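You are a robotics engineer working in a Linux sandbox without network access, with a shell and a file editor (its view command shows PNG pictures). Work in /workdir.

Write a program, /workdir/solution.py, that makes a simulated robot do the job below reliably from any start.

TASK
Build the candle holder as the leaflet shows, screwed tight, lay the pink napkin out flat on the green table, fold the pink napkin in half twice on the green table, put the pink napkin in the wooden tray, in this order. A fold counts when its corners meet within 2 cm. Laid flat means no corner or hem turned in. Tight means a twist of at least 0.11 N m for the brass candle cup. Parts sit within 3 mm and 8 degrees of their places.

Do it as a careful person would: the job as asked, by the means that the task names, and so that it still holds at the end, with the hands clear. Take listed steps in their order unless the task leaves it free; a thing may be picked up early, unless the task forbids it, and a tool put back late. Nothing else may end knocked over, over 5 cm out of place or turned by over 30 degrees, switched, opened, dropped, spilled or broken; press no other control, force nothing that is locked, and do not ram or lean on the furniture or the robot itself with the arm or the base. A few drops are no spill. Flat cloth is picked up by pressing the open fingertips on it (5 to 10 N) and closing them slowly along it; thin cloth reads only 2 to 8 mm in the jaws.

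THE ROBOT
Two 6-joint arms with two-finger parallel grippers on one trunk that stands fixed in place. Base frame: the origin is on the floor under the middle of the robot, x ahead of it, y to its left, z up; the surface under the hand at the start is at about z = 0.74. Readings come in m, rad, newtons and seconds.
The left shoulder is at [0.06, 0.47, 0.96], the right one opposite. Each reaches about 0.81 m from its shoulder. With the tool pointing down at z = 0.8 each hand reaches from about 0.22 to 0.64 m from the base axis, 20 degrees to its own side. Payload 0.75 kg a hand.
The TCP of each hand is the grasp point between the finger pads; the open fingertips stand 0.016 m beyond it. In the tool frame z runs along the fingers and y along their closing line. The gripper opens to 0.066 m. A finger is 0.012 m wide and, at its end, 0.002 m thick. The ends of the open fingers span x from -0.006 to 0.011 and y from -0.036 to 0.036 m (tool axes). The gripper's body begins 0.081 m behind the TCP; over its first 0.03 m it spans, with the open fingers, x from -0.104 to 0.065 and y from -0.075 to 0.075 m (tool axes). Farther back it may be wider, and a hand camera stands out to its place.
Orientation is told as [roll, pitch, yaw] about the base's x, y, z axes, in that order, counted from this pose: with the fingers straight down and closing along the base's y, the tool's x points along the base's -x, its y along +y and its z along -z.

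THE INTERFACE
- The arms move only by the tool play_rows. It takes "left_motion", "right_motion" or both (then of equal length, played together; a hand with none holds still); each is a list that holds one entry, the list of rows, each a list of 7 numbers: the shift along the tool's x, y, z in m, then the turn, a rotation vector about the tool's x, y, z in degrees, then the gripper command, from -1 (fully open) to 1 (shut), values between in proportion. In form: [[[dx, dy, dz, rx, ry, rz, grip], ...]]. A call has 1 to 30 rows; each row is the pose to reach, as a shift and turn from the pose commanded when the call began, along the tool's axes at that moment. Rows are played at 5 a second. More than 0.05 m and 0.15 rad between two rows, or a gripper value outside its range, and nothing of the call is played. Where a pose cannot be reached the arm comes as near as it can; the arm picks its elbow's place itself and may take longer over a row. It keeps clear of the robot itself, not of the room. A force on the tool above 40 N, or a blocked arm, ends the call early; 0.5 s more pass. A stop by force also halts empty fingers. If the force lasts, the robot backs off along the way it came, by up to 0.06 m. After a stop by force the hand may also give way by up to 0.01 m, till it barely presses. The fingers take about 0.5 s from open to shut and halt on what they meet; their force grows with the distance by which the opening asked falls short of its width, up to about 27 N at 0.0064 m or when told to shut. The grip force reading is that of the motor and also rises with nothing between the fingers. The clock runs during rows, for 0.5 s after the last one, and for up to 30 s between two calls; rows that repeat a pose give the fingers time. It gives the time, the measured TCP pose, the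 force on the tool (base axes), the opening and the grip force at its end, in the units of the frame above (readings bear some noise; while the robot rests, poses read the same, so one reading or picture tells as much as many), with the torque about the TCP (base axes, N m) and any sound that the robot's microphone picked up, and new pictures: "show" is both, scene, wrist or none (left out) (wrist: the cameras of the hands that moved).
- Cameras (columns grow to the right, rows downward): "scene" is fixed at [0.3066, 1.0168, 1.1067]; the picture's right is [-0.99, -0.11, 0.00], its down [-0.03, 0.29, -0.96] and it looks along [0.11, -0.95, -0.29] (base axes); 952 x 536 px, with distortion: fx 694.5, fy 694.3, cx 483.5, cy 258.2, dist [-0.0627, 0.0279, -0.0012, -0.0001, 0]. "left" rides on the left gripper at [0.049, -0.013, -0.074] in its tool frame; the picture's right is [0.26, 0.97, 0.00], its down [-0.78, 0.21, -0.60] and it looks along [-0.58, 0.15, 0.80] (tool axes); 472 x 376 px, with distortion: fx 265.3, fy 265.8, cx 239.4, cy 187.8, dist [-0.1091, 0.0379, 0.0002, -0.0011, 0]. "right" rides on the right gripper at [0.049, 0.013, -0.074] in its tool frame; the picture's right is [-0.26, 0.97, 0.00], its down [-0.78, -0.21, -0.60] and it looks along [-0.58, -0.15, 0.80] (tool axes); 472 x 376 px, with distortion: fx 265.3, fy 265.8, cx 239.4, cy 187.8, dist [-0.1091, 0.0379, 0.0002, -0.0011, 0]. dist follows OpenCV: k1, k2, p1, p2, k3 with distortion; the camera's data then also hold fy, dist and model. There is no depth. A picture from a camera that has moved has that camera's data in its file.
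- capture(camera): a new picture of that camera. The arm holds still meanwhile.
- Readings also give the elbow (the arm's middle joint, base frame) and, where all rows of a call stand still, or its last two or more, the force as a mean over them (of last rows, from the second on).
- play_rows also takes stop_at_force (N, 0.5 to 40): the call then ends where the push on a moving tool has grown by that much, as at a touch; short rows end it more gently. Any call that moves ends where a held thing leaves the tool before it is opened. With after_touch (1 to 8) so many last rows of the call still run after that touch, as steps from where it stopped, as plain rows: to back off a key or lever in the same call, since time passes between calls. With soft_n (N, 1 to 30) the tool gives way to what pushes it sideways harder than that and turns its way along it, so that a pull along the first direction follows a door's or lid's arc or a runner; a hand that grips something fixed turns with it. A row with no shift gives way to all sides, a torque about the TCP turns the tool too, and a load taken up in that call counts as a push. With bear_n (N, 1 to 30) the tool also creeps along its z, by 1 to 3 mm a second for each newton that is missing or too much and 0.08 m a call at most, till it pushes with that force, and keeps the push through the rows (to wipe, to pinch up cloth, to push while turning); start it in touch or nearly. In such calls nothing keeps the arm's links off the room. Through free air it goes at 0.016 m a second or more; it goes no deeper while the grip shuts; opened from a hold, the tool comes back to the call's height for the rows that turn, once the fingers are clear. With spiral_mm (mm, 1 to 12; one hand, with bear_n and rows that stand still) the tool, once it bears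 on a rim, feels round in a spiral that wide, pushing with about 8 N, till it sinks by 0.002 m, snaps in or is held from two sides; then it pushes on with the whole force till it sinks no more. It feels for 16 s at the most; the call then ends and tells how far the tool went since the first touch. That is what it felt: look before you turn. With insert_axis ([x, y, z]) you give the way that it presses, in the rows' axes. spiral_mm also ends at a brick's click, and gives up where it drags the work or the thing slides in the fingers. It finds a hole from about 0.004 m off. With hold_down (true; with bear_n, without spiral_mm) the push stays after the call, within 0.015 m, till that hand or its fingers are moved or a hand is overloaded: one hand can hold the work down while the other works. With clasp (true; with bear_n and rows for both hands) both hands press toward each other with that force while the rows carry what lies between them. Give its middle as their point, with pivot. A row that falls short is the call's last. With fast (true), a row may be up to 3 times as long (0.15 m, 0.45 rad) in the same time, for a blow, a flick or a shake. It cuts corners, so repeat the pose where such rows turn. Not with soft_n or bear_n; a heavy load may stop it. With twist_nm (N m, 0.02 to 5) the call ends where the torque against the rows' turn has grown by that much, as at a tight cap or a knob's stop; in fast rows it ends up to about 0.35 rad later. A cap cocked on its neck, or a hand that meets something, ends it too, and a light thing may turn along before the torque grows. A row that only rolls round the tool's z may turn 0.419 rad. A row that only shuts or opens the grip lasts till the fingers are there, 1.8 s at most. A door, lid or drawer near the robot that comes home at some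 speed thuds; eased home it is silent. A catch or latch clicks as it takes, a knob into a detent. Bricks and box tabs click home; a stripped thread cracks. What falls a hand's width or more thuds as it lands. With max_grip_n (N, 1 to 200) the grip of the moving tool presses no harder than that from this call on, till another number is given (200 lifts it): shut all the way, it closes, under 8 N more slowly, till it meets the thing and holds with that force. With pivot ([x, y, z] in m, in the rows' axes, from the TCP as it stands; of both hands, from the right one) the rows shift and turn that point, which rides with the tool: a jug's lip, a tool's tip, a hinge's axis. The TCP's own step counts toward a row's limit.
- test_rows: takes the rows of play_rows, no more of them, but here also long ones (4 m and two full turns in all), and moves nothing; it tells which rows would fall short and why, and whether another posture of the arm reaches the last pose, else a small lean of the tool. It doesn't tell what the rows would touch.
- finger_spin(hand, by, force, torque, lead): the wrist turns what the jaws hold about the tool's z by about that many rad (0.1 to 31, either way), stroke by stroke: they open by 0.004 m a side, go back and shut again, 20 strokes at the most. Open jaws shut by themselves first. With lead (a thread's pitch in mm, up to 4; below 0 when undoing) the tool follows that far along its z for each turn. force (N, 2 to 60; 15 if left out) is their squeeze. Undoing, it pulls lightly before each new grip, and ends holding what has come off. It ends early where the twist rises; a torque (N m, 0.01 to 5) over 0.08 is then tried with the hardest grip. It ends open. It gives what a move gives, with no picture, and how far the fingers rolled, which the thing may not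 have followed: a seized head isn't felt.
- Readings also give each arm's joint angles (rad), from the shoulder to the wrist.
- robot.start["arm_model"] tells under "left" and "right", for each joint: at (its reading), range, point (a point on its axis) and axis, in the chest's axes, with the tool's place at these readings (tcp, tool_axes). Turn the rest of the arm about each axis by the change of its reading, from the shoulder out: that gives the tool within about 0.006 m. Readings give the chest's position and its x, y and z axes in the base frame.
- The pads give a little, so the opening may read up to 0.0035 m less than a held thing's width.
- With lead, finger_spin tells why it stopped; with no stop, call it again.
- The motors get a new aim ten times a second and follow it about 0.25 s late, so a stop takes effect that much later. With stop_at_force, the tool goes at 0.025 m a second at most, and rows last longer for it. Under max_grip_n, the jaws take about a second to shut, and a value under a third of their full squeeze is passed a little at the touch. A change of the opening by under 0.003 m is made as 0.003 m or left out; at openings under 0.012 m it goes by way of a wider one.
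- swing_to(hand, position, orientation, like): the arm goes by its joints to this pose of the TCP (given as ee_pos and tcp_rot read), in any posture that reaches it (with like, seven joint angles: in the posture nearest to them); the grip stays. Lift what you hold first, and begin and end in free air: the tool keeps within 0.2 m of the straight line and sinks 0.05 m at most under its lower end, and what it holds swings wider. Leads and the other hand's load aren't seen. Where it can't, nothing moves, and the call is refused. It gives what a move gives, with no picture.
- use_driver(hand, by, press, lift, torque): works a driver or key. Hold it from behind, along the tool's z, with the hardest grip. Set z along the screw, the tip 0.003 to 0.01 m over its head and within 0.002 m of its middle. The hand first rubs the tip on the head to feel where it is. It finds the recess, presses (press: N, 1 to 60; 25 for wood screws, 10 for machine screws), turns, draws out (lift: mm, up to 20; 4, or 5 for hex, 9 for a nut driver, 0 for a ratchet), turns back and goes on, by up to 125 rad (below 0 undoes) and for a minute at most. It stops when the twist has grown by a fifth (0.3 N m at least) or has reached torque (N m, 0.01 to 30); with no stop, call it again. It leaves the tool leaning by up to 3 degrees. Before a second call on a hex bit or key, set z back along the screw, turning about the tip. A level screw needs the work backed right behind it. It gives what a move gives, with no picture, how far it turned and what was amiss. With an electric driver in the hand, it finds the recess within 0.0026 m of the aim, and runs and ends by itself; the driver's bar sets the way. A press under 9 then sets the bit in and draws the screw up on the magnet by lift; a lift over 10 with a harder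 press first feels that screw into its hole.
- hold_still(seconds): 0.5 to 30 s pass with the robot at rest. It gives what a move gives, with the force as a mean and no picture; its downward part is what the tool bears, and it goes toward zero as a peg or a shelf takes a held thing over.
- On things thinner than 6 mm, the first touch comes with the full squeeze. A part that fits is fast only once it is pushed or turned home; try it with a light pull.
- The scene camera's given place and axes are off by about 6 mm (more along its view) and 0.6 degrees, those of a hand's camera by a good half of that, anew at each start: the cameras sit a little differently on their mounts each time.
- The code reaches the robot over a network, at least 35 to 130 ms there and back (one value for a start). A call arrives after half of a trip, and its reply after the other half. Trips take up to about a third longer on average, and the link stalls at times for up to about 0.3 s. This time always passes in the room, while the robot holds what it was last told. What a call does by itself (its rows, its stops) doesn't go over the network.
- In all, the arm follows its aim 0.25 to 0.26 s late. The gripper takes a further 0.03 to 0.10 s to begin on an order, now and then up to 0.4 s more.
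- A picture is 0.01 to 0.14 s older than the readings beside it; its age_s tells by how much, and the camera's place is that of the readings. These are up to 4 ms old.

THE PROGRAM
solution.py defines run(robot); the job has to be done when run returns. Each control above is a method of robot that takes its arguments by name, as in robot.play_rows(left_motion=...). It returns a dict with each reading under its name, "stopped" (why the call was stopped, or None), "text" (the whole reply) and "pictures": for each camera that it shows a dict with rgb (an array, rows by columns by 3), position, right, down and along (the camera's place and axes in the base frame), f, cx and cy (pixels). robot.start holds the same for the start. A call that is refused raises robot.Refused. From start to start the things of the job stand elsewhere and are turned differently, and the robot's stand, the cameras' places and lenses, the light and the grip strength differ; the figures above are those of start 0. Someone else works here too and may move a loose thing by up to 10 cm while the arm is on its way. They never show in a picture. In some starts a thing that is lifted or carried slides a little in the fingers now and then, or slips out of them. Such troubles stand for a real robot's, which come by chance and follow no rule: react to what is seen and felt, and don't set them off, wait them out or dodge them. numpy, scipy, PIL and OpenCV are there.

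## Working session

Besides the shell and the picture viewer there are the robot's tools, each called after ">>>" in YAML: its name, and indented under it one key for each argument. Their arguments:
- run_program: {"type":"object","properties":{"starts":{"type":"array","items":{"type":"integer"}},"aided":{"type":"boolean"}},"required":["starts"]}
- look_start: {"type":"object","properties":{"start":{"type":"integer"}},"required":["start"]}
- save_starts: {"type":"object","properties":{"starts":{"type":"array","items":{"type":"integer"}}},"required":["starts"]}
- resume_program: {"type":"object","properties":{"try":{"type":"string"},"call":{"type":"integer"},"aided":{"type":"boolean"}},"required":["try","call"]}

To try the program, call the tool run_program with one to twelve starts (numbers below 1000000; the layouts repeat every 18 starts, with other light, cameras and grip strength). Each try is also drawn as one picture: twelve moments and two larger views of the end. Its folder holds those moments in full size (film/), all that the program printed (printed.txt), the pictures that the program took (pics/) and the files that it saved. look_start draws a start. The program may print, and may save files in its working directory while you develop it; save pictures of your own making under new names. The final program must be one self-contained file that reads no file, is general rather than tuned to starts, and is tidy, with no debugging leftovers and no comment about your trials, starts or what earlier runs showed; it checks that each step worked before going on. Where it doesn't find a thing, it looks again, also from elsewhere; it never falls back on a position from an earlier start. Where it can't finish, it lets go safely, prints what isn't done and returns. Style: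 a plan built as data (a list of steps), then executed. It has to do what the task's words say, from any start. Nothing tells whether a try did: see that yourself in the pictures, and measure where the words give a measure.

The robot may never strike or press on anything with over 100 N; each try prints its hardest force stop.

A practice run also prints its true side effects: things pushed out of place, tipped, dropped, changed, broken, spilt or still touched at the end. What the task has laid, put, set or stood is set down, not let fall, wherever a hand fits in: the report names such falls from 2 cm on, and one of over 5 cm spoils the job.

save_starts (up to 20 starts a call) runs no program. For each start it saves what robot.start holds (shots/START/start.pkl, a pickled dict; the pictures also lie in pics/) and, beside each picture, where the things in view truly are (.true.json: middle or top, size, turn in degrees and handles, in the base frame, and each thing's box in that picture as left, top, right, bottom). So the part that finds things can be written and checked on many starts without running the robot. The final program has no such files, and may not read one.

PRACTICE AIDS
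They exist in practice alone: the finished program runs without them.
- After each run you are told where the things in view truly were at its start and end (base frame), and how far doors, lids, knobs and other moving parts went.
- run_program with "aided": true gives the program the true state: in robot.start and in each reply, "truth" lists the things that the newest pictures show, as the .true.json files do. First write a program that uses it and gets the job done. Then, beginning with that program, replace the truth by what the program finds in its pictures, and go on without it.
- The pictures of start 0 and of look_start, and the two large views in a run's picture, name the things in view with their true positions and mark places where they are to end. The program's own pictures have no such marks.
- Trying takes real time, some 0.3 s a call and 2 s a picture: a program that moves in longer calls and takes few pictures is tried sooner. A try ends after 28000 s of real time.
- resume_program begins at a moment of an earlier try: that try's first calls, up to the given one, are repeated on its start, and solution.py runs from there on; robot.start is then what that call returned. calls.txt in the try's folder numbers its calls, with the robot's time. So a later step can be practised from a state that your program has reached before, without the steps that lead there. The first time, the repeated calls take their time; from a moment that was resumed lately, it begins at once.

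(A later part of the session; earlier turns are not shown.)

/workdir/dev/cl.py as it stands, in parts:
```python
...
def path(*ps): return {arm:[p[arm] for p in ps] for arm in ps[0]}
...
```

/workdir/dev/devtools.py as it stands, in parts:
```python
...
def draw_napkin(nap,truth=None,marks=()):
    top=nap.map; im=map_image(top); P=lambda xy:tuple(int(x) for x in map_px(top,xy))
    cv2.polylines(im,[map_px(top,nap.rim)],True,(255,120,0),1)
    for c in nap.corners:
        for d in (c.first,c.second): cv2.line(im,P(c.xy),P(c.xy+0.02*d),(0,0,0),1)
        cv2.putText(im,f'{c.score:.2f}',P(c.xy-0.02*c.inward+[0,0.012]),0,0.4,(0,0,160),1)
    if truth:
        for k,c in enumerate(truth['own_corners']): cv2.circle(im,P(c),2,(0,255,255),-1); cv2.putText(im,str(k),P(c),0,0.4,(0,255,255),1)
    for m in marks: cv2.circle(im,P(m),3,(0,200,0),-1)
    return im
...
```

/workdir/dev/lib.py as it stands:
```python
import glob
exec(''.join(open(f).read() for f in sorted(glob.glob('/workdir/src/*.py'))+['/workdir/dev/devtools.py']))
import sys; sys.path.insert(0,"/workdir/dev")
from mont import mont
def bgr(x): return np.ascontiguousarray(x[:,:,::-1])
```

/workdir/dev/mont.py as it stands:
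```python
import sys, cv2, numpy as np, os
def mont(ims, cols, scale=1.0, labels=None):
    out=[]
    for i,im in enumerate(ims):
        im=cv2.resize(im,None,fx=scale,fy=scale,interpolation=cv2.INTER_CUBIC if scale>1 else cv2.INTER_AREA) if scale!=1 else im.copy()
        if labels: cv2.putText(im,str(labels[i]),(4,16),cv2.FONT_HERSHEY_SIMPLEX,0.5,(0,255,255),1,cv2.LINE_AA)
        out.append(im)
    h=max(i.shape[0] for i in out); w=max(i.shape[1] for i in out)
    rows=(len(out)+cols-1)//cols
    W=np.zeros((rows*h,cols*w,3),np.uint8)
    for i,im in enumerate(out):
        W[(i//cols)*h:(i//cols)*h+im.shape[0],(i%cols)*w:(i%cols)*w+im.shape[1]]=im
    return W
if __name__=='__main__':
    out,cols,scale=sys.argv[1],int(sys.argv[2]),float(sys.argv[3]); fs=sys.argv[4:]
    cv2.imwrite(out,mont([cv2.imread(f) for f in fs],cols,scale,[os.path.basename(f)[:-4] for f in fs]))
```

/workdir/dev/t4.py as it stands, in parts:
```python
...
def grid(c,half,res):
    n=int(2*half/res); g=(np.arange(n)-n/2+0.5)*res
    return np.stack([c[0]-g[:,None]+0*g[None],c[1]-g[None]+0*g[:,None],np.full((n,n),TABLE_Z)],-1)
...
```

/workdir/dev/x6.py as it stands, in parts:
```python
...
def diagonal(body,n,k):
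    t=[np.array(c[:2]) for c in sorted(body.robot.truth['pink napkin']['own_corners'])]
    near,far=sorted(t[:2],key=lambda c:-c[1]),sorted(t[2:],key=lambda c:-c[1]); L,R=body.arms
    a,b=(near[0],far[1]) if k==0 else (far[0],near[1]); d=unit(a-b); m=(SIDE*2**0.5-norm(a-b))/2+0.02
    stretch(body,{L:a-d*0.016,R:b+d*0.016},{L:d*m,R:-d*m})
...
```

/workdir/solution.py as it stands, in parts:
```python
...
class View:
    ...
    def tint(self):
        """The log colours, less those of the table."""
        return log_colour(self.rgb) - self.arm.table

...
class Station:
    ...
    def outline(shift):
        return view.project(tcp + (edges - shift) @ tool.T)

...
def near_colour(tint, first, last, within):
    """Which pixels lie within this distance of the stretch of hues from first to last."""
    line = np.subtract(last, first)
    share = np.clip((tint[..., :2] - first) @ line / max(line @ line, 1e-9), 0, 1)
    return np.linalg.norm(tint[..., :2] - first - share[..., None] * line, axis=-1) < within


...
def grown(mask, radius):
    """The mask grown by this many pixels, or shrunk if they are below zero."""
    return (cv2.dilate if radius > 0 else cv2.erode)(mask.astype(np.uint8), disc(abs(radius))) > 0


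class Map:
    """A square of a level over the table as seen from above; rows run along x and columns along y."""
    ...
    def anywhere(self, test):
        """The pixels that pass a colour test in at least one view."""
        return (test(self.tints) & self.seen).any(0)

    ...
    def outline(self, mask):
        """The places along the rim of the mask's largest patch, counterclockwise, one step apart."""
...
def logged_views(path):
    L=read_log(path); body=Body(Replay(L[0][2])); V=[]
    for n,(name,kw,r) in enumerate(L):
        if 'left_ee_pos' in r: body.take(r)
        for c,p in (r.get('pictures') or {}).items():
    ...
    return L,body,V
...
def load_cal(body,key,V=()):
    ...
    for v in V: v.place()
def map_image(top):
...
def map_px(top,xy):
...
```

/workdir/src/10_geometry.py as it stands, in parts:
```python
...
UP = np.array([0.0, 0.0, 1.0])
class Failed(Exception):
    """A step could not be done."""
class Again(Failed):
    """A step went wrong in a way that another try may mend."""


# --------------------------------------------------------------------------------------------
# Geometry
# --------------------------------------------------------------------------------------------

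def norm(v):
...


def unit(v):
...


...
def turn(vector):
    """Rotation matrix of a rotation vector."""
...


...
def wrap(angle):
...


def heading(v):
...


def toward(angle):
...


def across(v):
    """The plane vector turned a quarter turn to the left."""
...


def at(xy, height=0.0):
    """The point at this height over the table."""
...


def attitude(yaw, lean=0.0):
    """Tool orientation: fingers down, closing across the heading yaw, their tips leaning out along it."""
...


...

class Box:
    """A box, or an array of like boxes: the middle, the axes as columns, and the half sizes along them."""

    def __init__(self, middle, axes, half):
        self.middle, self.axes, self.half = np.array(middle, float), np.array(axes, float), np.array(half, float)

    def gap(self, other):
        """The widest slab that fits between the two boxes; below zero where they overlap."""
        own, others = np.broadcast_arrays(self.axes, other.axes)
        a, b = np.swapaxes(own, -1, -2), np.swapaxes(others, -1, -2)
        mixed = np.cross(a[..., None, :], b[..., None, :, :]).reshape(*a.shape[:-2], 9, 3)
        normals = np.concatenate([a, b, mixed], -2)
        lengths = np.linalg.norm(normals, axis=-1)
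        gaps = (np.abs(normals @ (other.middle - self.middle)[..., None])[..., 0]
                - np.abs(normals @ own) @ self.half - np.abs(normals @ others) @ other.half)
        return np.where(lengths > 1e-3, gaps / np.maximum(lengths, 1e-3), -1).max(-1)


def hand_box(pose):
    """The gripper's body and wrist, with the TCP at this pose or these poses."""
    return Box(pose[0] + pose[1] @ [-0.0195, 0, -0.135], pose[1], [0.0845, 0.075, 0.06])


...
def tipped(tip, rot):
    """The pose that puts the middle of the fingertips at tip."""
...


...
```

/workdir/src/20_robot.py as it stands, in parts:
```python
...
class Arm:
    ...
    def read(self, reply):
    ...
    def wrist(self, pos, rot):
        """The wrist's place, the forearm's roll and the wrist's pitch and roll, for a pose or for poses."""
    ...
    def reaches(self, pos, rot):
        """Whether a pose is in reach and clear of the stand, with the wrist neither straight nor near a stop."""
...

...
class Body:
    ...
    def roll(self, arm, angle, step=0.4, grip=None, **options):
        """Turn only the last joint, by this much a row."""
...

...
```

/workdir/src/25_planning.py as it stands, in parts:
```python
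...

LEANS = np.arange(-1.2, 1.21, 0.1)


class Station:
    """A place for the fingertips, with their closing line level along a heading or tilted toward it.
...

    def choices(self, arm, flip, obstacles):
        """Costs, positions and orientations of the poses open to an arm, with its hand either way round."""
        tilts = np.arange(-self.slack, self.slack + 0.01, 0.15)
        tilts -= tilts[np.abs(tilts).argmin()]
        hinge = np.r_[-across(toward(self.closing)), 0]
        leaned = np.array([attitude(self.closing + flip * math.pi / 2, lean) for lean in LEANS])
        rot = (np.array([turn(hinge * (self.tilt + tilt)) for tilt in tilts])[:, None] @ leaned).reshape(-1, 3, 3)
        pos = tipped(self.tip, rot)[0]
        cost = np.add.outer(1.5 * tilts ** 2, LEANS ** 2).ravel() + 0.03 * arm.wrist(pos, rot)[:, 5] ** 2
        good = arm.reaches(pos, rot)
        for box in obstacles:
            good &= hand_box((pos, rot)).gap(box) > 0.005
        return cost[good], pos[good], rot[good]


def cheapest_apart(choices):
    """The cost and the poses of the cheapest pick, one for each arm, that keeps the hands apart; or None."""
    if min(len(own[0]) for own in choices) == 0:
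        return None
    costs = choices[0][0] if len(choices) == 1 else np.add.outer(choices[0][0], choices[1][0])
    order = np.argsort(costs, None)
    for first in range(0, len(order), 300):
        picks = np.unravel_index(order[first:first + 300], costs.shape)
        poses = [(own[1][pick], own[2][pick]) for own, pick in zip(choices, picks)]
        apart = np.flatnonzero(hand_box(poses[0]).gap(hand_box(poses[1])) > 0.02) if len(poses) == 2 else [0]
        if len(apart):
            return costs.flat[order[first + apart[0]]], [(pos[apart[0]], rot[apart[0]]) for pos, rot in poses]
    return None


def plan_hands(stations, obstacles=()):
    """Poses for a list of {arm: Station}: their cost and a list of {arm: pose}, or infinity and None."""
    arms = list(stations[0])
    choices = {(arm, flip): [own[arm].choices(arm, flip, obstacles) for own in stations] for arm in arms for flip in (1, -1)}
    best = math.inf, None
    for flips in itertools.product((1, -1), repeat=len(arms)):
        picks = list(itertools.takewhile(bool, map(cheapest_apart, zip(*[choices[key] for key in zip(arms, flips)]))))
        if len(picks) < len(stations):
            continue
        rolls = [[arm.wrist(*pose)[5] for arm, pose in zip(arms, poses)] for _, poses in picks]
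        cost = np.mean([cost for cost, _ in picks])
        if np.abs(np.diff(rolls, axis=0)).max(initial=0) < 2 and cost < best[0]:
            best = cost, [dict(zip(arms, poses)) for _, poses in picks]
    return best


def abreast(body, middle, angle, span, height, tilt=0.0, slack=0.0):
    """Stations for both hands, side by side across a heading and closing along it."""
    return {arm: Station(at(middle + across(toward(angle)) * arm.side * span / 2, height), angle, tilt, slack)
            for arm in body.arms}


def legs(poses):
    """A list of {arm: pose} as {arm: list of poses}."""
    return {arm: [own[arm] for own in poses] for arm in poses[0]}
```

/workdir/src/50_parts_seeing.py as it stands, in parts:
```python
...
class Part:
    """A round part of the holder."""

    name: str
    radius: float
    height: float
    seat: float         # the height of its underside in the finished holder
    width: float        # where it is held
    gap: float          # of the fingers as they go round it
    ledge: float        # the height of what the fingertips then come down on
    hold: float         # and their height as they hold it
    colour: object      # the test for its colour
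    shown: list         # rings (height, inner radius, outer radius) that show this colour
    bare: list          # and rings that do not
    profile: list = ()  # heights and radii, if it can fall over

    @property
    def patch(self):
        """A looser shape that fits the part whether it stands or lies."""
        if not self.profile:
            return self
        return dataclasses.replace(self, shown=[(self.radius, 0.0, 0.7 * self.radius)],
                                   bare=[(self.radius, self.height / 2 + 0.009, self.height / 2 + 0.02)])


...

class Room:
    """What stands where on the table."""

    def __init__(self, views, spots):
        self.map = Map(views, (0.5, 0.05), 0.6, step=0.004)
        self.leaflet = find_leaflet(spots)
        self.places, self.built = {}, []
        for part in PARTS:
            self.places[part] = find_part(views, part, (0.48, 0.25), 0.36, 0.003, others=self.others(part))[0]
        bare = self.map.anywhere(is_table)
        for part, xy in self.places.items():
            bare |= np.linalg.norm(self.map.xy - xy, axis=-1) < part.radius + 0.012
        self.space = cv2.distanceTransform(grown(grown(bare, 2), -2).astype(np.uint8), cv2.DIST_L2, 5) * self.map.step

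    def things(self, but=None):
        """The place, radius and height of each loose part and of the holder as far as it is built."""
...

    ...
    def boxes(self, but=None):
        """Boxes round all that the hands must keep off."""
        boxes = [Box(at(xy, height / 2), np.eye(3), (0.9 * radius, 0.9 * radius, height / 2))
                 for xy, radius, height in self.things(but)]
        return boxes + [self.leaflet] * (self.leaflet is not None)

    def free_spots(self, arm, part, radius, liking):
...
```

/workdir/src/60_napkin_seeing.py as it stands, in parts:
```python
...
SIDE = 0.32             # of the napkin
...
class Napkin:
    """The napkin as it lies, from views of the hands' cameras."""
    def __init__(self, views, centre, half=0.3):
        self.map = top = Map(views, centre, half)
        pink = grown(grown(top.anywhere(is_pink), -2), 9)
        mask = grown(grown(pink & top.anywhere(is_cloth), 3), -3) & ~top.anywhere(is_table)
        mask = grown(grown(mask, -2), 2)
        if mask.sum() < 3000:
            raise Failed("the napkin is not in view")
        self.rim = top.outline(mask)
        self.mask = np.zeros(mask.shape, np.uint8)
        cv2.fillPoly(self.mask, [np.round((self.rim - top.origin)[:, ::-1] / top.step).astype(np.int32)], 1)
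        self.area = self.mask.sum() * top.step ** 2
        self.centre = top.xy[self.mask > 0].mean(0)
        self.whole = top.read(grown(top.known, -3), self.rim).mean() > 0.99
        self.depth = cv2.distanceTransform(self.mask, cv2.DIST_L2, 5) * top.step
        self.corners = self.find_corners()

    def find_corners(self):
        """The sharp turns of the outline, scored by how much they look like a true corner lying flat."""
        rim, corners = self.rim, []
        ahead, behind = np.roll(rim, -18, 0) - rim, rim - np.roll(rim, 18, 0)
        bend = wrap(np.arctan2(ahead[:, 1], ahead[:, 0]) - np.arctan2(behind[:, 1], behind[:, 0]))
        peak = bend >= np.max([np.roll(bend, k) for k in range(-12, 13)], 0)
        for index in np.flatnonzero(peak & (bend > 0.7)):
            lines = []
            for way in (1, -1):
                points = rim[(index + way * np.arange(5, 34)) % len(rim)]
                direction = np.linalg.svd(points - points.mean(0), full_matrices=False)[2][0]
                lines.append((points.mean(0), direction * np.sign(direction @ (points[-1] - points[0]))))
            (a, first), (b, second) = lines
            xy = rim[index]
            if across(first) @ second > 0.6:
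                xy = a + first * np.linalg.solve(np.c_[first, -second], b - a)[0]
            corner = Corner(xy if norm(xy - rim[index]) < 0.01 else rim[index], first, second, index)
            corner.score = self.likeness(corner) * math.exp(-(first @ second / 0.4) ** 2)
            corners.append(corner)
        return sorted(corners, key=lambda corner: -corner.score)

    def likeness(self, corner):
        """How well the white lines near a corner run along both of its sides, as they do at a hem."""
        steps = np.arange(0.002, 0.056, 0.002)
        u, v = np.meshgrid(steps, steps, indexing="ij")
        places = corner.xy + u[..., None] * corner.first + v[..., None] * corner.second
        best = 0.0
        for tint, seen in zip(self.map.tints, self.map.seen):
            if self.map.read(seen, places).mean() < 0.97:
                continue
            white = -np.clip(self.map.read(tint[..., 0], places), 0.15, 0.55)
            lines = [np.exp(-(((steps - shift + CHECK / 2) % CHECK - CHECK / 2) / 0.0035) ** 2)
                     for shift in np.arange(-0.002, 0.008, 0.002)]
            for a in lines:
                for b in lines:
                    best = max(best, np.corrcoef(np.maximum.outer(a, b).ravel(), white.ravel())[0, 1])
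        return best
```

View /workdir/v/a.png

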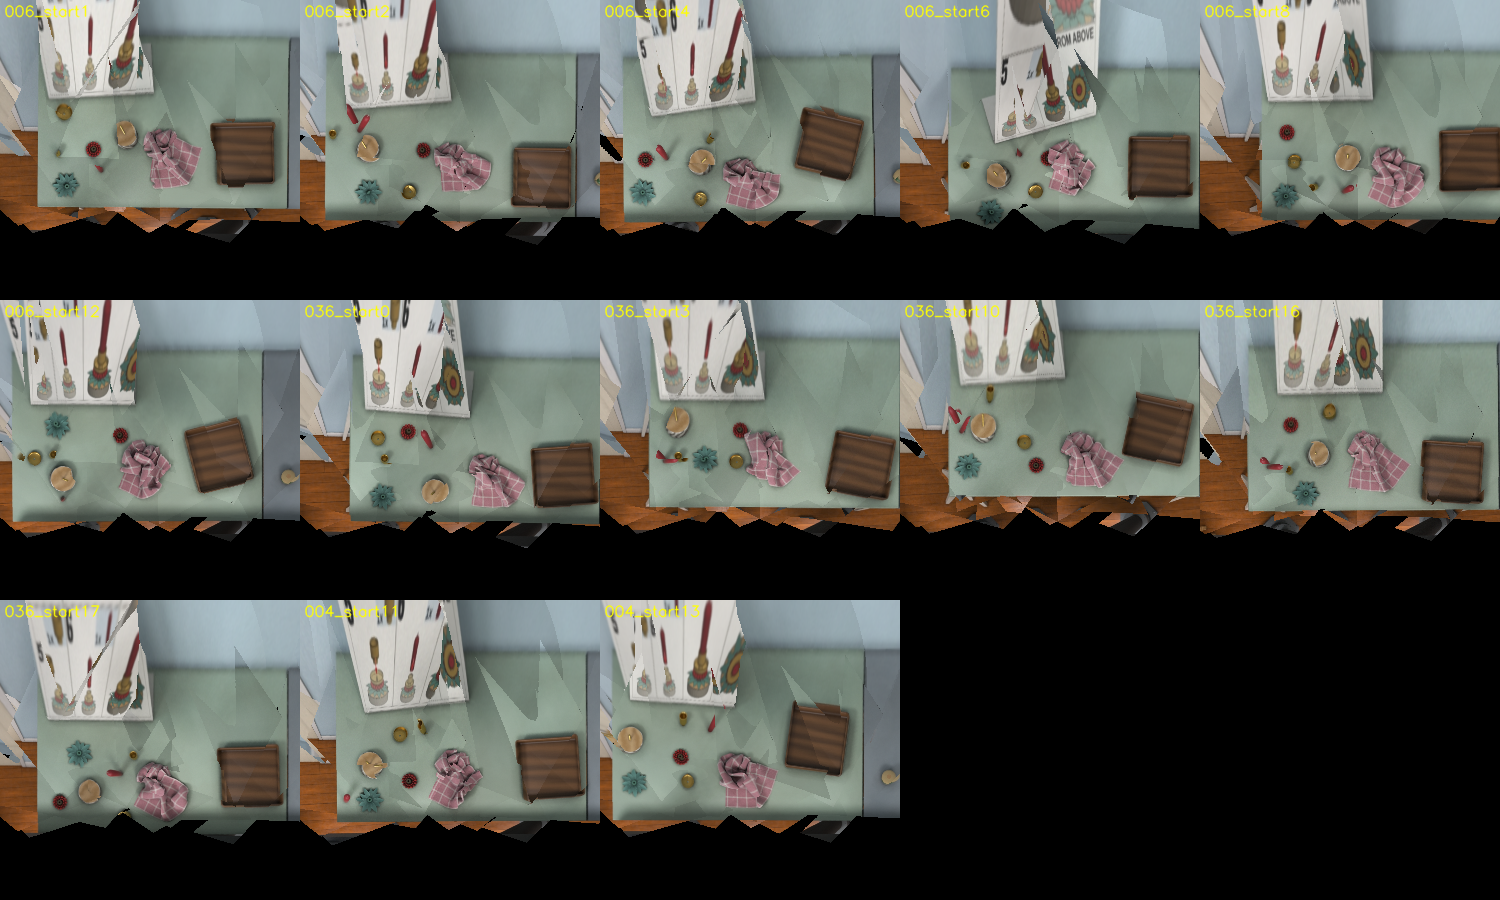

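```bash
cd /workdir && grep -n "^def fold" -A10 runs/016_start11/solution.py | tail -24 | cut -c1-220; tail -12 runs/016_start11/solution.py | cut -c1-200; cat > dev/g10.py <<'E'
import sys; sys.path.insert(0,'/workdir/dev')
from lib import *
def is_wood(tint):
    return near_colour(tint, (0.3, -0.12), (0.52, -0.28), 0.1) & (tint[..., 2] < -0.3)
lay={int(l.split()[0]):l for l in open('v/lay.txt')}
ims=[];lb=[]
for run in ['006_start%d'%k for k in (1,2,4,6,8,12)]+['036_start%d'%k for k in (0,3,10,16,17)]+['032_start11']:
    L,b,V=logged_views('runs/'+run); load_cal(b,run.split('start')[1],V); vs=[v for v in V if v.arm and 0<v.n<28]
    top=Map(vs,(0.5,-0.3),0.32,0.028,0.002)
    mask=grown(grown(top.anywhere(is_wood)&~top.anywhere(is_table),2),-2); mask=grown(grown(mask,-8),8)
    rim=top.outline(mask); c,s,a=cv2.minAreaRect((rim*1000).astype(np.float32))
    m=Map(vs,(0.5,0.05),0.6,step=0.004); t=m.outline(grown(grown(m.anywhere(is_table),-3),3)); hull=cv2.convexHull(t.astype(np.float32))[:,0]
    print(run,np.round(c),np.round(s),round(a%90),lay[int(run.split('start')[1])].split('nap')[0],[round(cv2.pointPolygonTest(hull,(0.4,y),True),3) for y in (-0.15,0,0.2)])
    im=map_image(top); cv2.polylines(im,[map_px(top,rim)],True,(255,120,0),1); ims.append(im); lb.append(run)
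cv2.imwrite('v/a.png',mont(ims,6,0.75,lb))
E
python3 dev/g10.py
```

```text
1158:def fold(body,c,a0,sep,e,a1,tl,slack):
1159-    A=lambda *a:abreast(body,*a); nn=toward(a1)
1160-    st=[A(c,a0,sep,0.001),A(c,a0,sep,0.18,0,0.9),A(e+nn*0.14,a1,sep,0.175,0,0.9),A(e+nn*0.08,a1,sep,0.125,tl/2,0.9),A(e,a1,sep,0.015,tl,slack)]
1161-    ps=planned(st)
1162-    approach(body,ps[0],0.08)
1163-    pinch(body,ps[0],0.045)
1164-    body.move(legs([{a:raised(p,0.03) for a,p in ps[0].items()}]+ps[1:3]),speed=0.12,grip=1,rest=3); say('W',body.left.width,body.right.width,corners(body))
1165-    body.move(legs(ps[3:]),speed=0.12)
1166-    body.still(body.arms,[0.4,0]); body.move({a:[(a.pos+np.r_[-nn*0.015,0.07],a.rot)] for a in body.arms},speed=0.1)
1167-    body.travel({a:(a.pos+[0,0.08*a.side,0.04],a.rot) for a in body.arms})
1168-def run(robot):
    robot,body,front,y0=setup(robot); L,R=body.arms; centre=np.array([0.45,-0.04])
    n=look(body,centre,'begin')
    for k in (0,1,0,1):
        square_up(body,centre,k); n=look(body,centre,'sq')
        if n.area/SIDE**2>0.975: break
    nl,nr,fl,fr=true_quad(body); s=unit(nl+fl-nr-fr); nn=-across(s); c=(nl+nr+fl+fr)/4; sep=norm(nl+fl-nr-fr)/2-0.032
    phi=math.radians(-15); c1=np.array([0.435,-0.045])
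    fold(body,c,heading(nn),sep,c1-toward(phi)*0.08,phi,0.5,0.0)
    n=look(body,c1,'fold1'); c,u,w,h=rect(n); u=u*np.sign(u[1]); say('W rect',c,u,w,h); sep=h-0.032
    if not os.path.exists('.link'): c,u,sep=c1,across(toward(phi)),0.128
    fold(body,c,heading(u),sep,c-u*0.08,heading(u),0.4,0.9)
    n=look(body,c1,'fold2'); body.view()
006_start1 [ 475. -331.] [238. 236.] 1 1 front 0.275 ty 0.000 tray [0.477, -0.329] -88.0  [0.134, 0.133, 0.131]
006_start2 [ 384. -319.] [236. 238.] 0 2 front 0.225 ty 0.050 tray [0.39, -0.316] -90.0  [0.187, 0.186, 0.185]
006_start4 [ 507. -267.] [230. 239.] 77 4 front 0.225 ty 0.050 tray [0.514, -0.271] -104.0  [0.183, 0.184, 0.187]
006_start6 [ 423. -391.] [232. 235.] 89 6 front 0.175 ty -0.050 tray [0.431, -0.39] -91.0  [0.229, 0.225, 0.209]
006_start8 [ 447. -433.] [238. 234.] 0 8 front 0.225 ty -0.100 tray [0.446, -0.436] -89.0  [0.178, 0.179, 0.18]
006_start12 [ 464. -231.] [237. 237.] 14 12 front 0.225 ty 0.100 tray [0.467, -0.23] -76.0  [0.185, 0.186, 0.188]
036_start0 [ 388. -406.] [233. 232.] 3 0 front 0.225 ty -0.050 tray [0.403, -0.402] -85.0  [0.193, 0.191, 0.188]
036_start3 [ 427. -395.] [232. 237.] 79 3 front 0.275 ty -0.050 tray [0.429, -0.394] -101.0  [0.132, 0.131, 0.13]
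036_start10 [ 561. -387.] [232. 238.] 78 10 front 0.325 ty -0.050 tray [0.567, -0.385] -102.0  [0.088, 0.088, 0.088]
036_start16 [ 404. -361.] [234. 237.] 86 16 front 0.275 ty -0.050 tray [0.411, -0.364] -94.0  [0.143, 0.144, 0.144]
036_start17 [ 387. -353.] [234. 233.] 1 17 front 0.175 ty 0.000 tray [0.395, -0.352] -88.0  [0.231, 0.229, 0.227]
032_start11 [ 419. -353.] [236. 235.] 4 11 front 0.225 ty 0.000 tray [0.422, -0.355] -86.0  [0.186, 0.187, 0.188]
```

View /workdir/v/a.png

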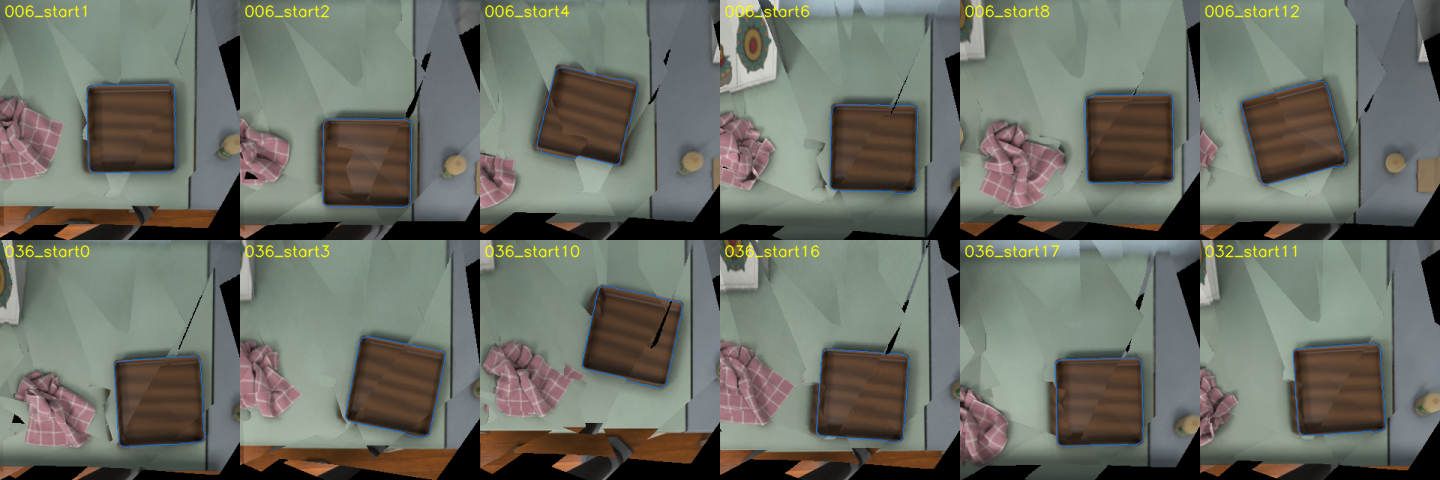

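```bash
cd /workdir && python3 - <<'E'
import re
p='src/10_geometry.py'; s=open(p).read()
s=s.replace('''    """A step went wrong in a way that another try may mend."""
''','''    """A step went wrong in a way that another try may mend."""


class Undone(Again):
    """What an earlier step did no longer holds."""
''')
s=s.replace('''def hand_box(pose):''','''def slab(centre, angle, half, height):
    """A box that stands on the table, with these half sizes along and across a heading."""
    return Box(at(centre, height / 2), turn(UP * angle), (*half, height / 2))


def hand_box(pose):''')
s=s.replace('''class Box:
''','''def fit_rectangle(points):
    """The smallest rectangle round plane points: its centre, the heading nearest to x of a side, and its sizes."""
    centre, sizes, degrees = cv2.minAreaRect((1000 * points).astype(np.float32))
    quarters = round(degrees / 90)
    return np.array(centre) / 1000, math.radians(degrees - 90 * quarters), np.roll(sizes, quarters) / 1000


class Box:
''')
open(p,'w').write(s)

p='src/50_parts_seeing.py'; s=open(p).read()
s=s.replace('''class Room:
''','''TRAY = 0.235            # its sides, outside
TRAY_RIM = 0.028        # heights of its rim and its floor
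TRAY_FLOOR = 0.005


def is_wood(tint):
    return near_colour(tint, (0.3, -0.12), (0.52, -0.28), 0.1) & (tint[..., 2] < -0.3)


def find_tray(views, centre):
    """The tray's centre and heading, if all of it shows near a place; else None."""
    top = Map(views, centre, 0.32, TRAY_RIM, 0.002)
    wood = grown(grown(grown(top.anywhere(is_wood) & ~top.anywhere(is_table), 2), -10), 8)
    if wood.any():
        centre, angle, sizes = fit_rectangle(top.outline(wood))
        if np.abs(sizes - TRAY).max() < 0.025:
            return centre, angle
    return None


class Room:
''')
s=s.replace('''        self.places, self.built = {}, []
''','''        self.tray = find_tray(views, (0.5, -0.32))
        self.edge = cv2.convexHull(self.map.outline(grown(grown(self.map.anywhere(is_table), -3), 3)).astype(np.float32))
        self.places, self.built = {}, []
''')
s=s.replace('''        boxes = [Box(at(xy, height / 2), np.eye(3), (0.9 * radius, 0.9 * radius, height / 2))
                 for xy, radius, height in self.things(but)]
        return boxes + [self.leaflet] * (self.leaflet is not None)
''','''        boxes = [slab(xy, 0, (0.9 * radius, 0.9 * radius), height) for xy, radius, height in self.things(but)]
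        if self.tray:
            boxes.append(slab(*self.tray, (TRAY / 2, TRAY / 2), TRAY_RIM))
        return boxes + [self.leaflet] * (self.leaflet is not None)

    def clearance(self, centre, angle, half):
        """The room round a rectangle on the table, up to the nearest thing and up to the table's edge."""
        corners = centre + np.array([(1, 1), (1, -1), (-1, 1), (-1, -1)]) * half @ turn(UP * angle)[:2, :2].T
        return (min(slab(centre, angle, half, 0.02).gap(box) for box in self.boxes()),
                min(cv2.pointPolygonTest(self.edge, tuple(corner), True) for corner in corners))
''')
open(p,'w').write(s)

p='src/25_planning.py'; s=open(p).read()
old=s[s.index('    def choices(self'):s.index('def cheapest_apart')]
new='''    def choices(self, arm, flip, obstacles):
        """Costs, positions and orientations of the poses open to an arm, with its hand either way round."""
        tilts = np.arange(-self.slack, self.slack + 0.01, 0.15)
        tilts -= tilts[np.abs(tilts).argmin()]
        hinge = np.r_[-across(toward(self.closing)), 0]
        leaned = turn(UP * (self.closing + flip * math.pi / 2)) @ LEANED
        rot = (np.array([turn(hinge * (self.tilt + tilt)) for tilt in tilts])[:, None] @ leaned).reshape(-1, 3, 3)
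        pos = tipped(self.tip, rot)[0]
        cost = np.add.outer(1.5 * tilts ** 2, LEANS ** 2).ravel() + 0.03 * arm.wrist(pos, rot)[:, 5] ** 2
        good = np.flatnonzero(arm.reaches(pos, rot))
        for box in obstacles:
            good = good[hand_box((pos[good], rot[good])).gap(box) > 0.005]
        return cost[good], pos[good], rot[good]


'''
s=s.replace(old,new).replace("LEANS = np.arange(-1.2, 1.21, 0.1)\n","LEANS = np.arange(-1.2, 1.21, 0.1)\nLEANED = np.array([attitude(0, lean) for lean in LEANS])\n")
old=s[s.index('def plan_hands'):s.index('def abreast')]
new='''def plan_hands(stations, obstacles):
    """Poses for a list of {arm: Station}: their cost and a list of {arm: pose}, or infinity and None."""
    arms, best = list(stations[0]), (math.inf, None)
    choices = functools.cache(lambda k, arm, flip: stations[k][arm].choices(arm, flip, obstacles))
    for flips in itertools.product((1, -1), repeat=len(arms)):
        options = ([choices(k, *key) for key in zip(arms, flips)] for k in range(len(stations)))
        picks = list(itertools.takewhile(bool, map(cheapest_apart, options)))
        if len(picks) < len(stations):
            continue
        rolls = [[arm.wrist(*pose)[5] for arm, pose in zip(arms, poses)] for _, poses in picks]
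        cost = np.mean([cost for cost, _ in picks])
        if np.abs(np.diff(rolls, axis=0)).max(initial=0) < 2 and cost < best[0]:
            best = cost, [dict(zip(arms, poses)) for _, poses in picks]
    return best


'''
s=s.replace(old,new)
old=s[s.index('def abreast'):s.index('def legs')]
new='''def in_line(arms, middle, line, span, height, closing, tilt=0.0, slack=0.0):
    """Stations for both hands, a span apart on a line that runs from the right hand to the left."""
    return {arm: Station(at(middle + line * arm.side * span / 2, height), closing, tilt, slack) for arm in arms}


'''
s=s.replace(old,new)
open(p,'w').write(s)
E
cat >> src/60_napkin_seeing.py <<'E'
E
python3 - <<'E'
p='/workdir/src/60_napkin_seeing.py'; s=open(p).read().rstrip()+'\n'
s=s.replace('''        self.corners = self.find_corners()

    def find_corners(self):
        """The sharp turns of the outline, scored by how much they look like a true corner lying flat."""
        rim, corners = self.rim, []
        ahead, behind = np.roll(rim, -18, 0) - rim, rim - np.roll(rim, 18, 0)
        bend = wrap(np.arctan2(ahead[:, 1], ahead[:, 0]) - np.arctan2(behind[:, 1], behind[:, 0]))
''','''        self.corners = self.find_corners()
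        self.quad = self.find_quad()
        self.middle, self.angle, self.sizes = fit_rectangle(self.rim)

    def bend(self, steps):
        """How far the rim turns to the left at each of its places, over this many steps to either side."""
        ahead, behind = np.roll(self.rim, -steps, 0) - self.rim, self.rim - np.roll(self.rim, steps, 0)
        return wrap(np.arctan2(ahead[:, 1], ahead[:, 0]) - np.arctan2(behind[:, 1], behind[:, 0]))

    def find_quad(self):
        """The four places on the rim that span most: near left, near right, far right and far left."""
        quad = self.rim[(self.rim @ [[-1, -1, 1, 1], [1, -1, -1, 1]]).argmax(0)]
        for k in list(range(4)) * 3:
            quad[k] = self.rim[(self.rim @ across(quad[k - 1] - quad[k - 3])).argmax()]
        return np.roll(quad, -int((quad @ [-1, 1]).argmax()), 0)

    def hems(self, way):
        """Pairs of steps along the rim that may be the ends of a hem facing this way, the likeliest first."""
        count = len(self.rim)
        worth = 0.5 * np.clip(self.bend(28), 0, 1.5)
        for corner in self.corners:
            worth[corner.index] += 0.1 + corner.score
        ends = np.union1d(np.arange(0, count, 14), [corner.index for corner in self.corners]).astype(int)
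        first, last = (grid.ravel() for grid in np.meshgrid(ends, ends))
        length, chord = (last - first) % count * self.map.step, self.rim[last] - self.rim[first]
        facing = unit(chord) @ across(way)
        score = worth[first] + worth[last] + 2 * facing - 0.5 * ((length - 0.3) / 0.07) ** 2
        order = np.argsort(-score)
        order = order[((length > 0.18) & (length < 0.42) & (facing > 0.3))[order]]
        return list(zip(first[order], first[order] + (last - first)[order] % count))

    def spot(self, step):
        """A place just inside the rim at this step along it, and the rim's direction there."""
        before, here, after = self.rim[(step + np.array([-18, 0, 18])) % len(self.rim)]
        return here + 0.01 * across(unit(after - before)), unit(after - before)

    @property
    def sides(self):
        return np.linalg.norm(self.quad - np.roll(self.quad, 1, 0), axis=1)

    @property
    def diagonals(self):
        return np.linalg.norm(self.quad[:2] - self.quad[2:], axis=1)

    def is_flat(self):
        """A corner or hem that is turned in would shorten a side or a diagonal."""
        return self.area > 0.95 * SIDE ** 2 and self.sides.min() > SIDE - 0.024 and self.diagonals.min() > 1.414 * SIDE - 0.02

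    def is_folded(self, *sizes):
        """Whether it fills a rectangle of these sizes, with no layer standing out by as much as 2 cm."""
        spare = np.sort(self.sizes) - sorted(sizes)
        return np.abs(spare).max() < 0.02 and self.area > 0.86 * self.sizes.prod()

    def find_corners(self):
        """The sharp turns of the outline, scored by how much they look like a true corner lying flat."""
        rim, bend, corners = self.rim, self.bend(18), []
''')
s=s.replace('''        self.depth = cv2.distanceTransform(self.mask, cv2.DIST_L2, 5) * top.step
''','')
s=s.replace('''
    @property
    def inward(self):
        return unit(self.first + self.second)
''','')
s=s.replace('raise Failed("the napkin is not in view")','raise Again("the napkin is not in view")')
open(p,'w').write(s)
E
cat > dev/g11.py <<'E'
import sys; sys.path.insert(0,'/workdir/dev')
from lib import *
ims=[];lb=[]; N={}
for run in ['006_start%d'%k for k in (1,2,4,6,8,12)]+['036_start%d'%k for k in (0,3,10,16,17)]+['032_start11']:
    L,body,V=logged_views('runs/'+run); load_cal(body,run.split('start')[1],V)
    vs=[v for v in V if v.arm and 0<v.n<28]; T={}
    for v in V[::-1]: T.update(v.truth)
    t=T['pink napkin']
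    n=Napkin(vs,t['centre'][:2],0.2); i,j=n.hems(np.array([-1.0,0]))[0]; a,b=n.spot(i+26),n.spot(j-26)
    im=draw_napkin(n,t,[a[0],b[0]])
    for p,d in (a,b): cv2.line(im,tuple(map(int,map_px(n.map,p-d*0.0175))),tuple(map(int,map_px(n.map,p+d*0.0175))),(0,255,0),2)
    ims.append(im); lb.append(run+' %d %.3f'%(j-i,norm(a[0]-b[0])))
cv2.imwrite('v/a.png',mont(ims,4,0.9,lb))
E
python3 dev/g11.py
```

```text
Traceback (most recent call last):
  File "/workdir/dev/g11.py", line 10, in <module>
    im=draw_napkin(n,t,[a[0],b[0]])
  File "<string>", line 1791, in draw_napkin
AttributeError: 'Corner' object has no attribute 'inward'
```

View /workdir/v/a.png

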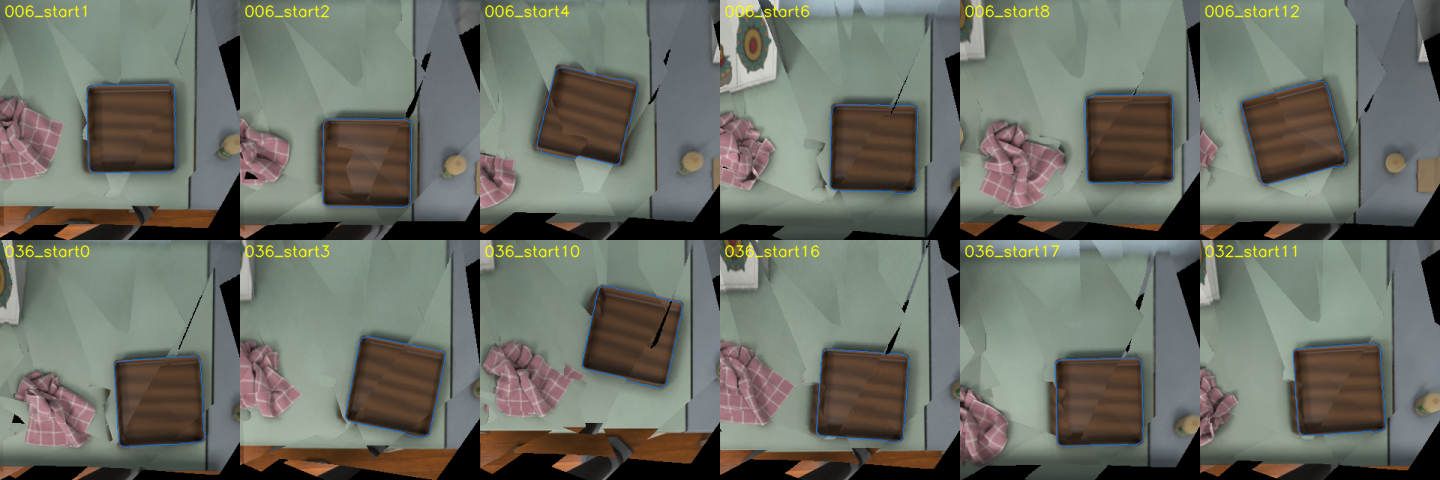

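```bash
cd /workdir && sed -i 's/c.xy-0.02\*c.inward/c.xy-0.02*unit(c.first+c.second)/' dev/devtools.py && python3 dev/g11.py
```

```text
(no output)
```

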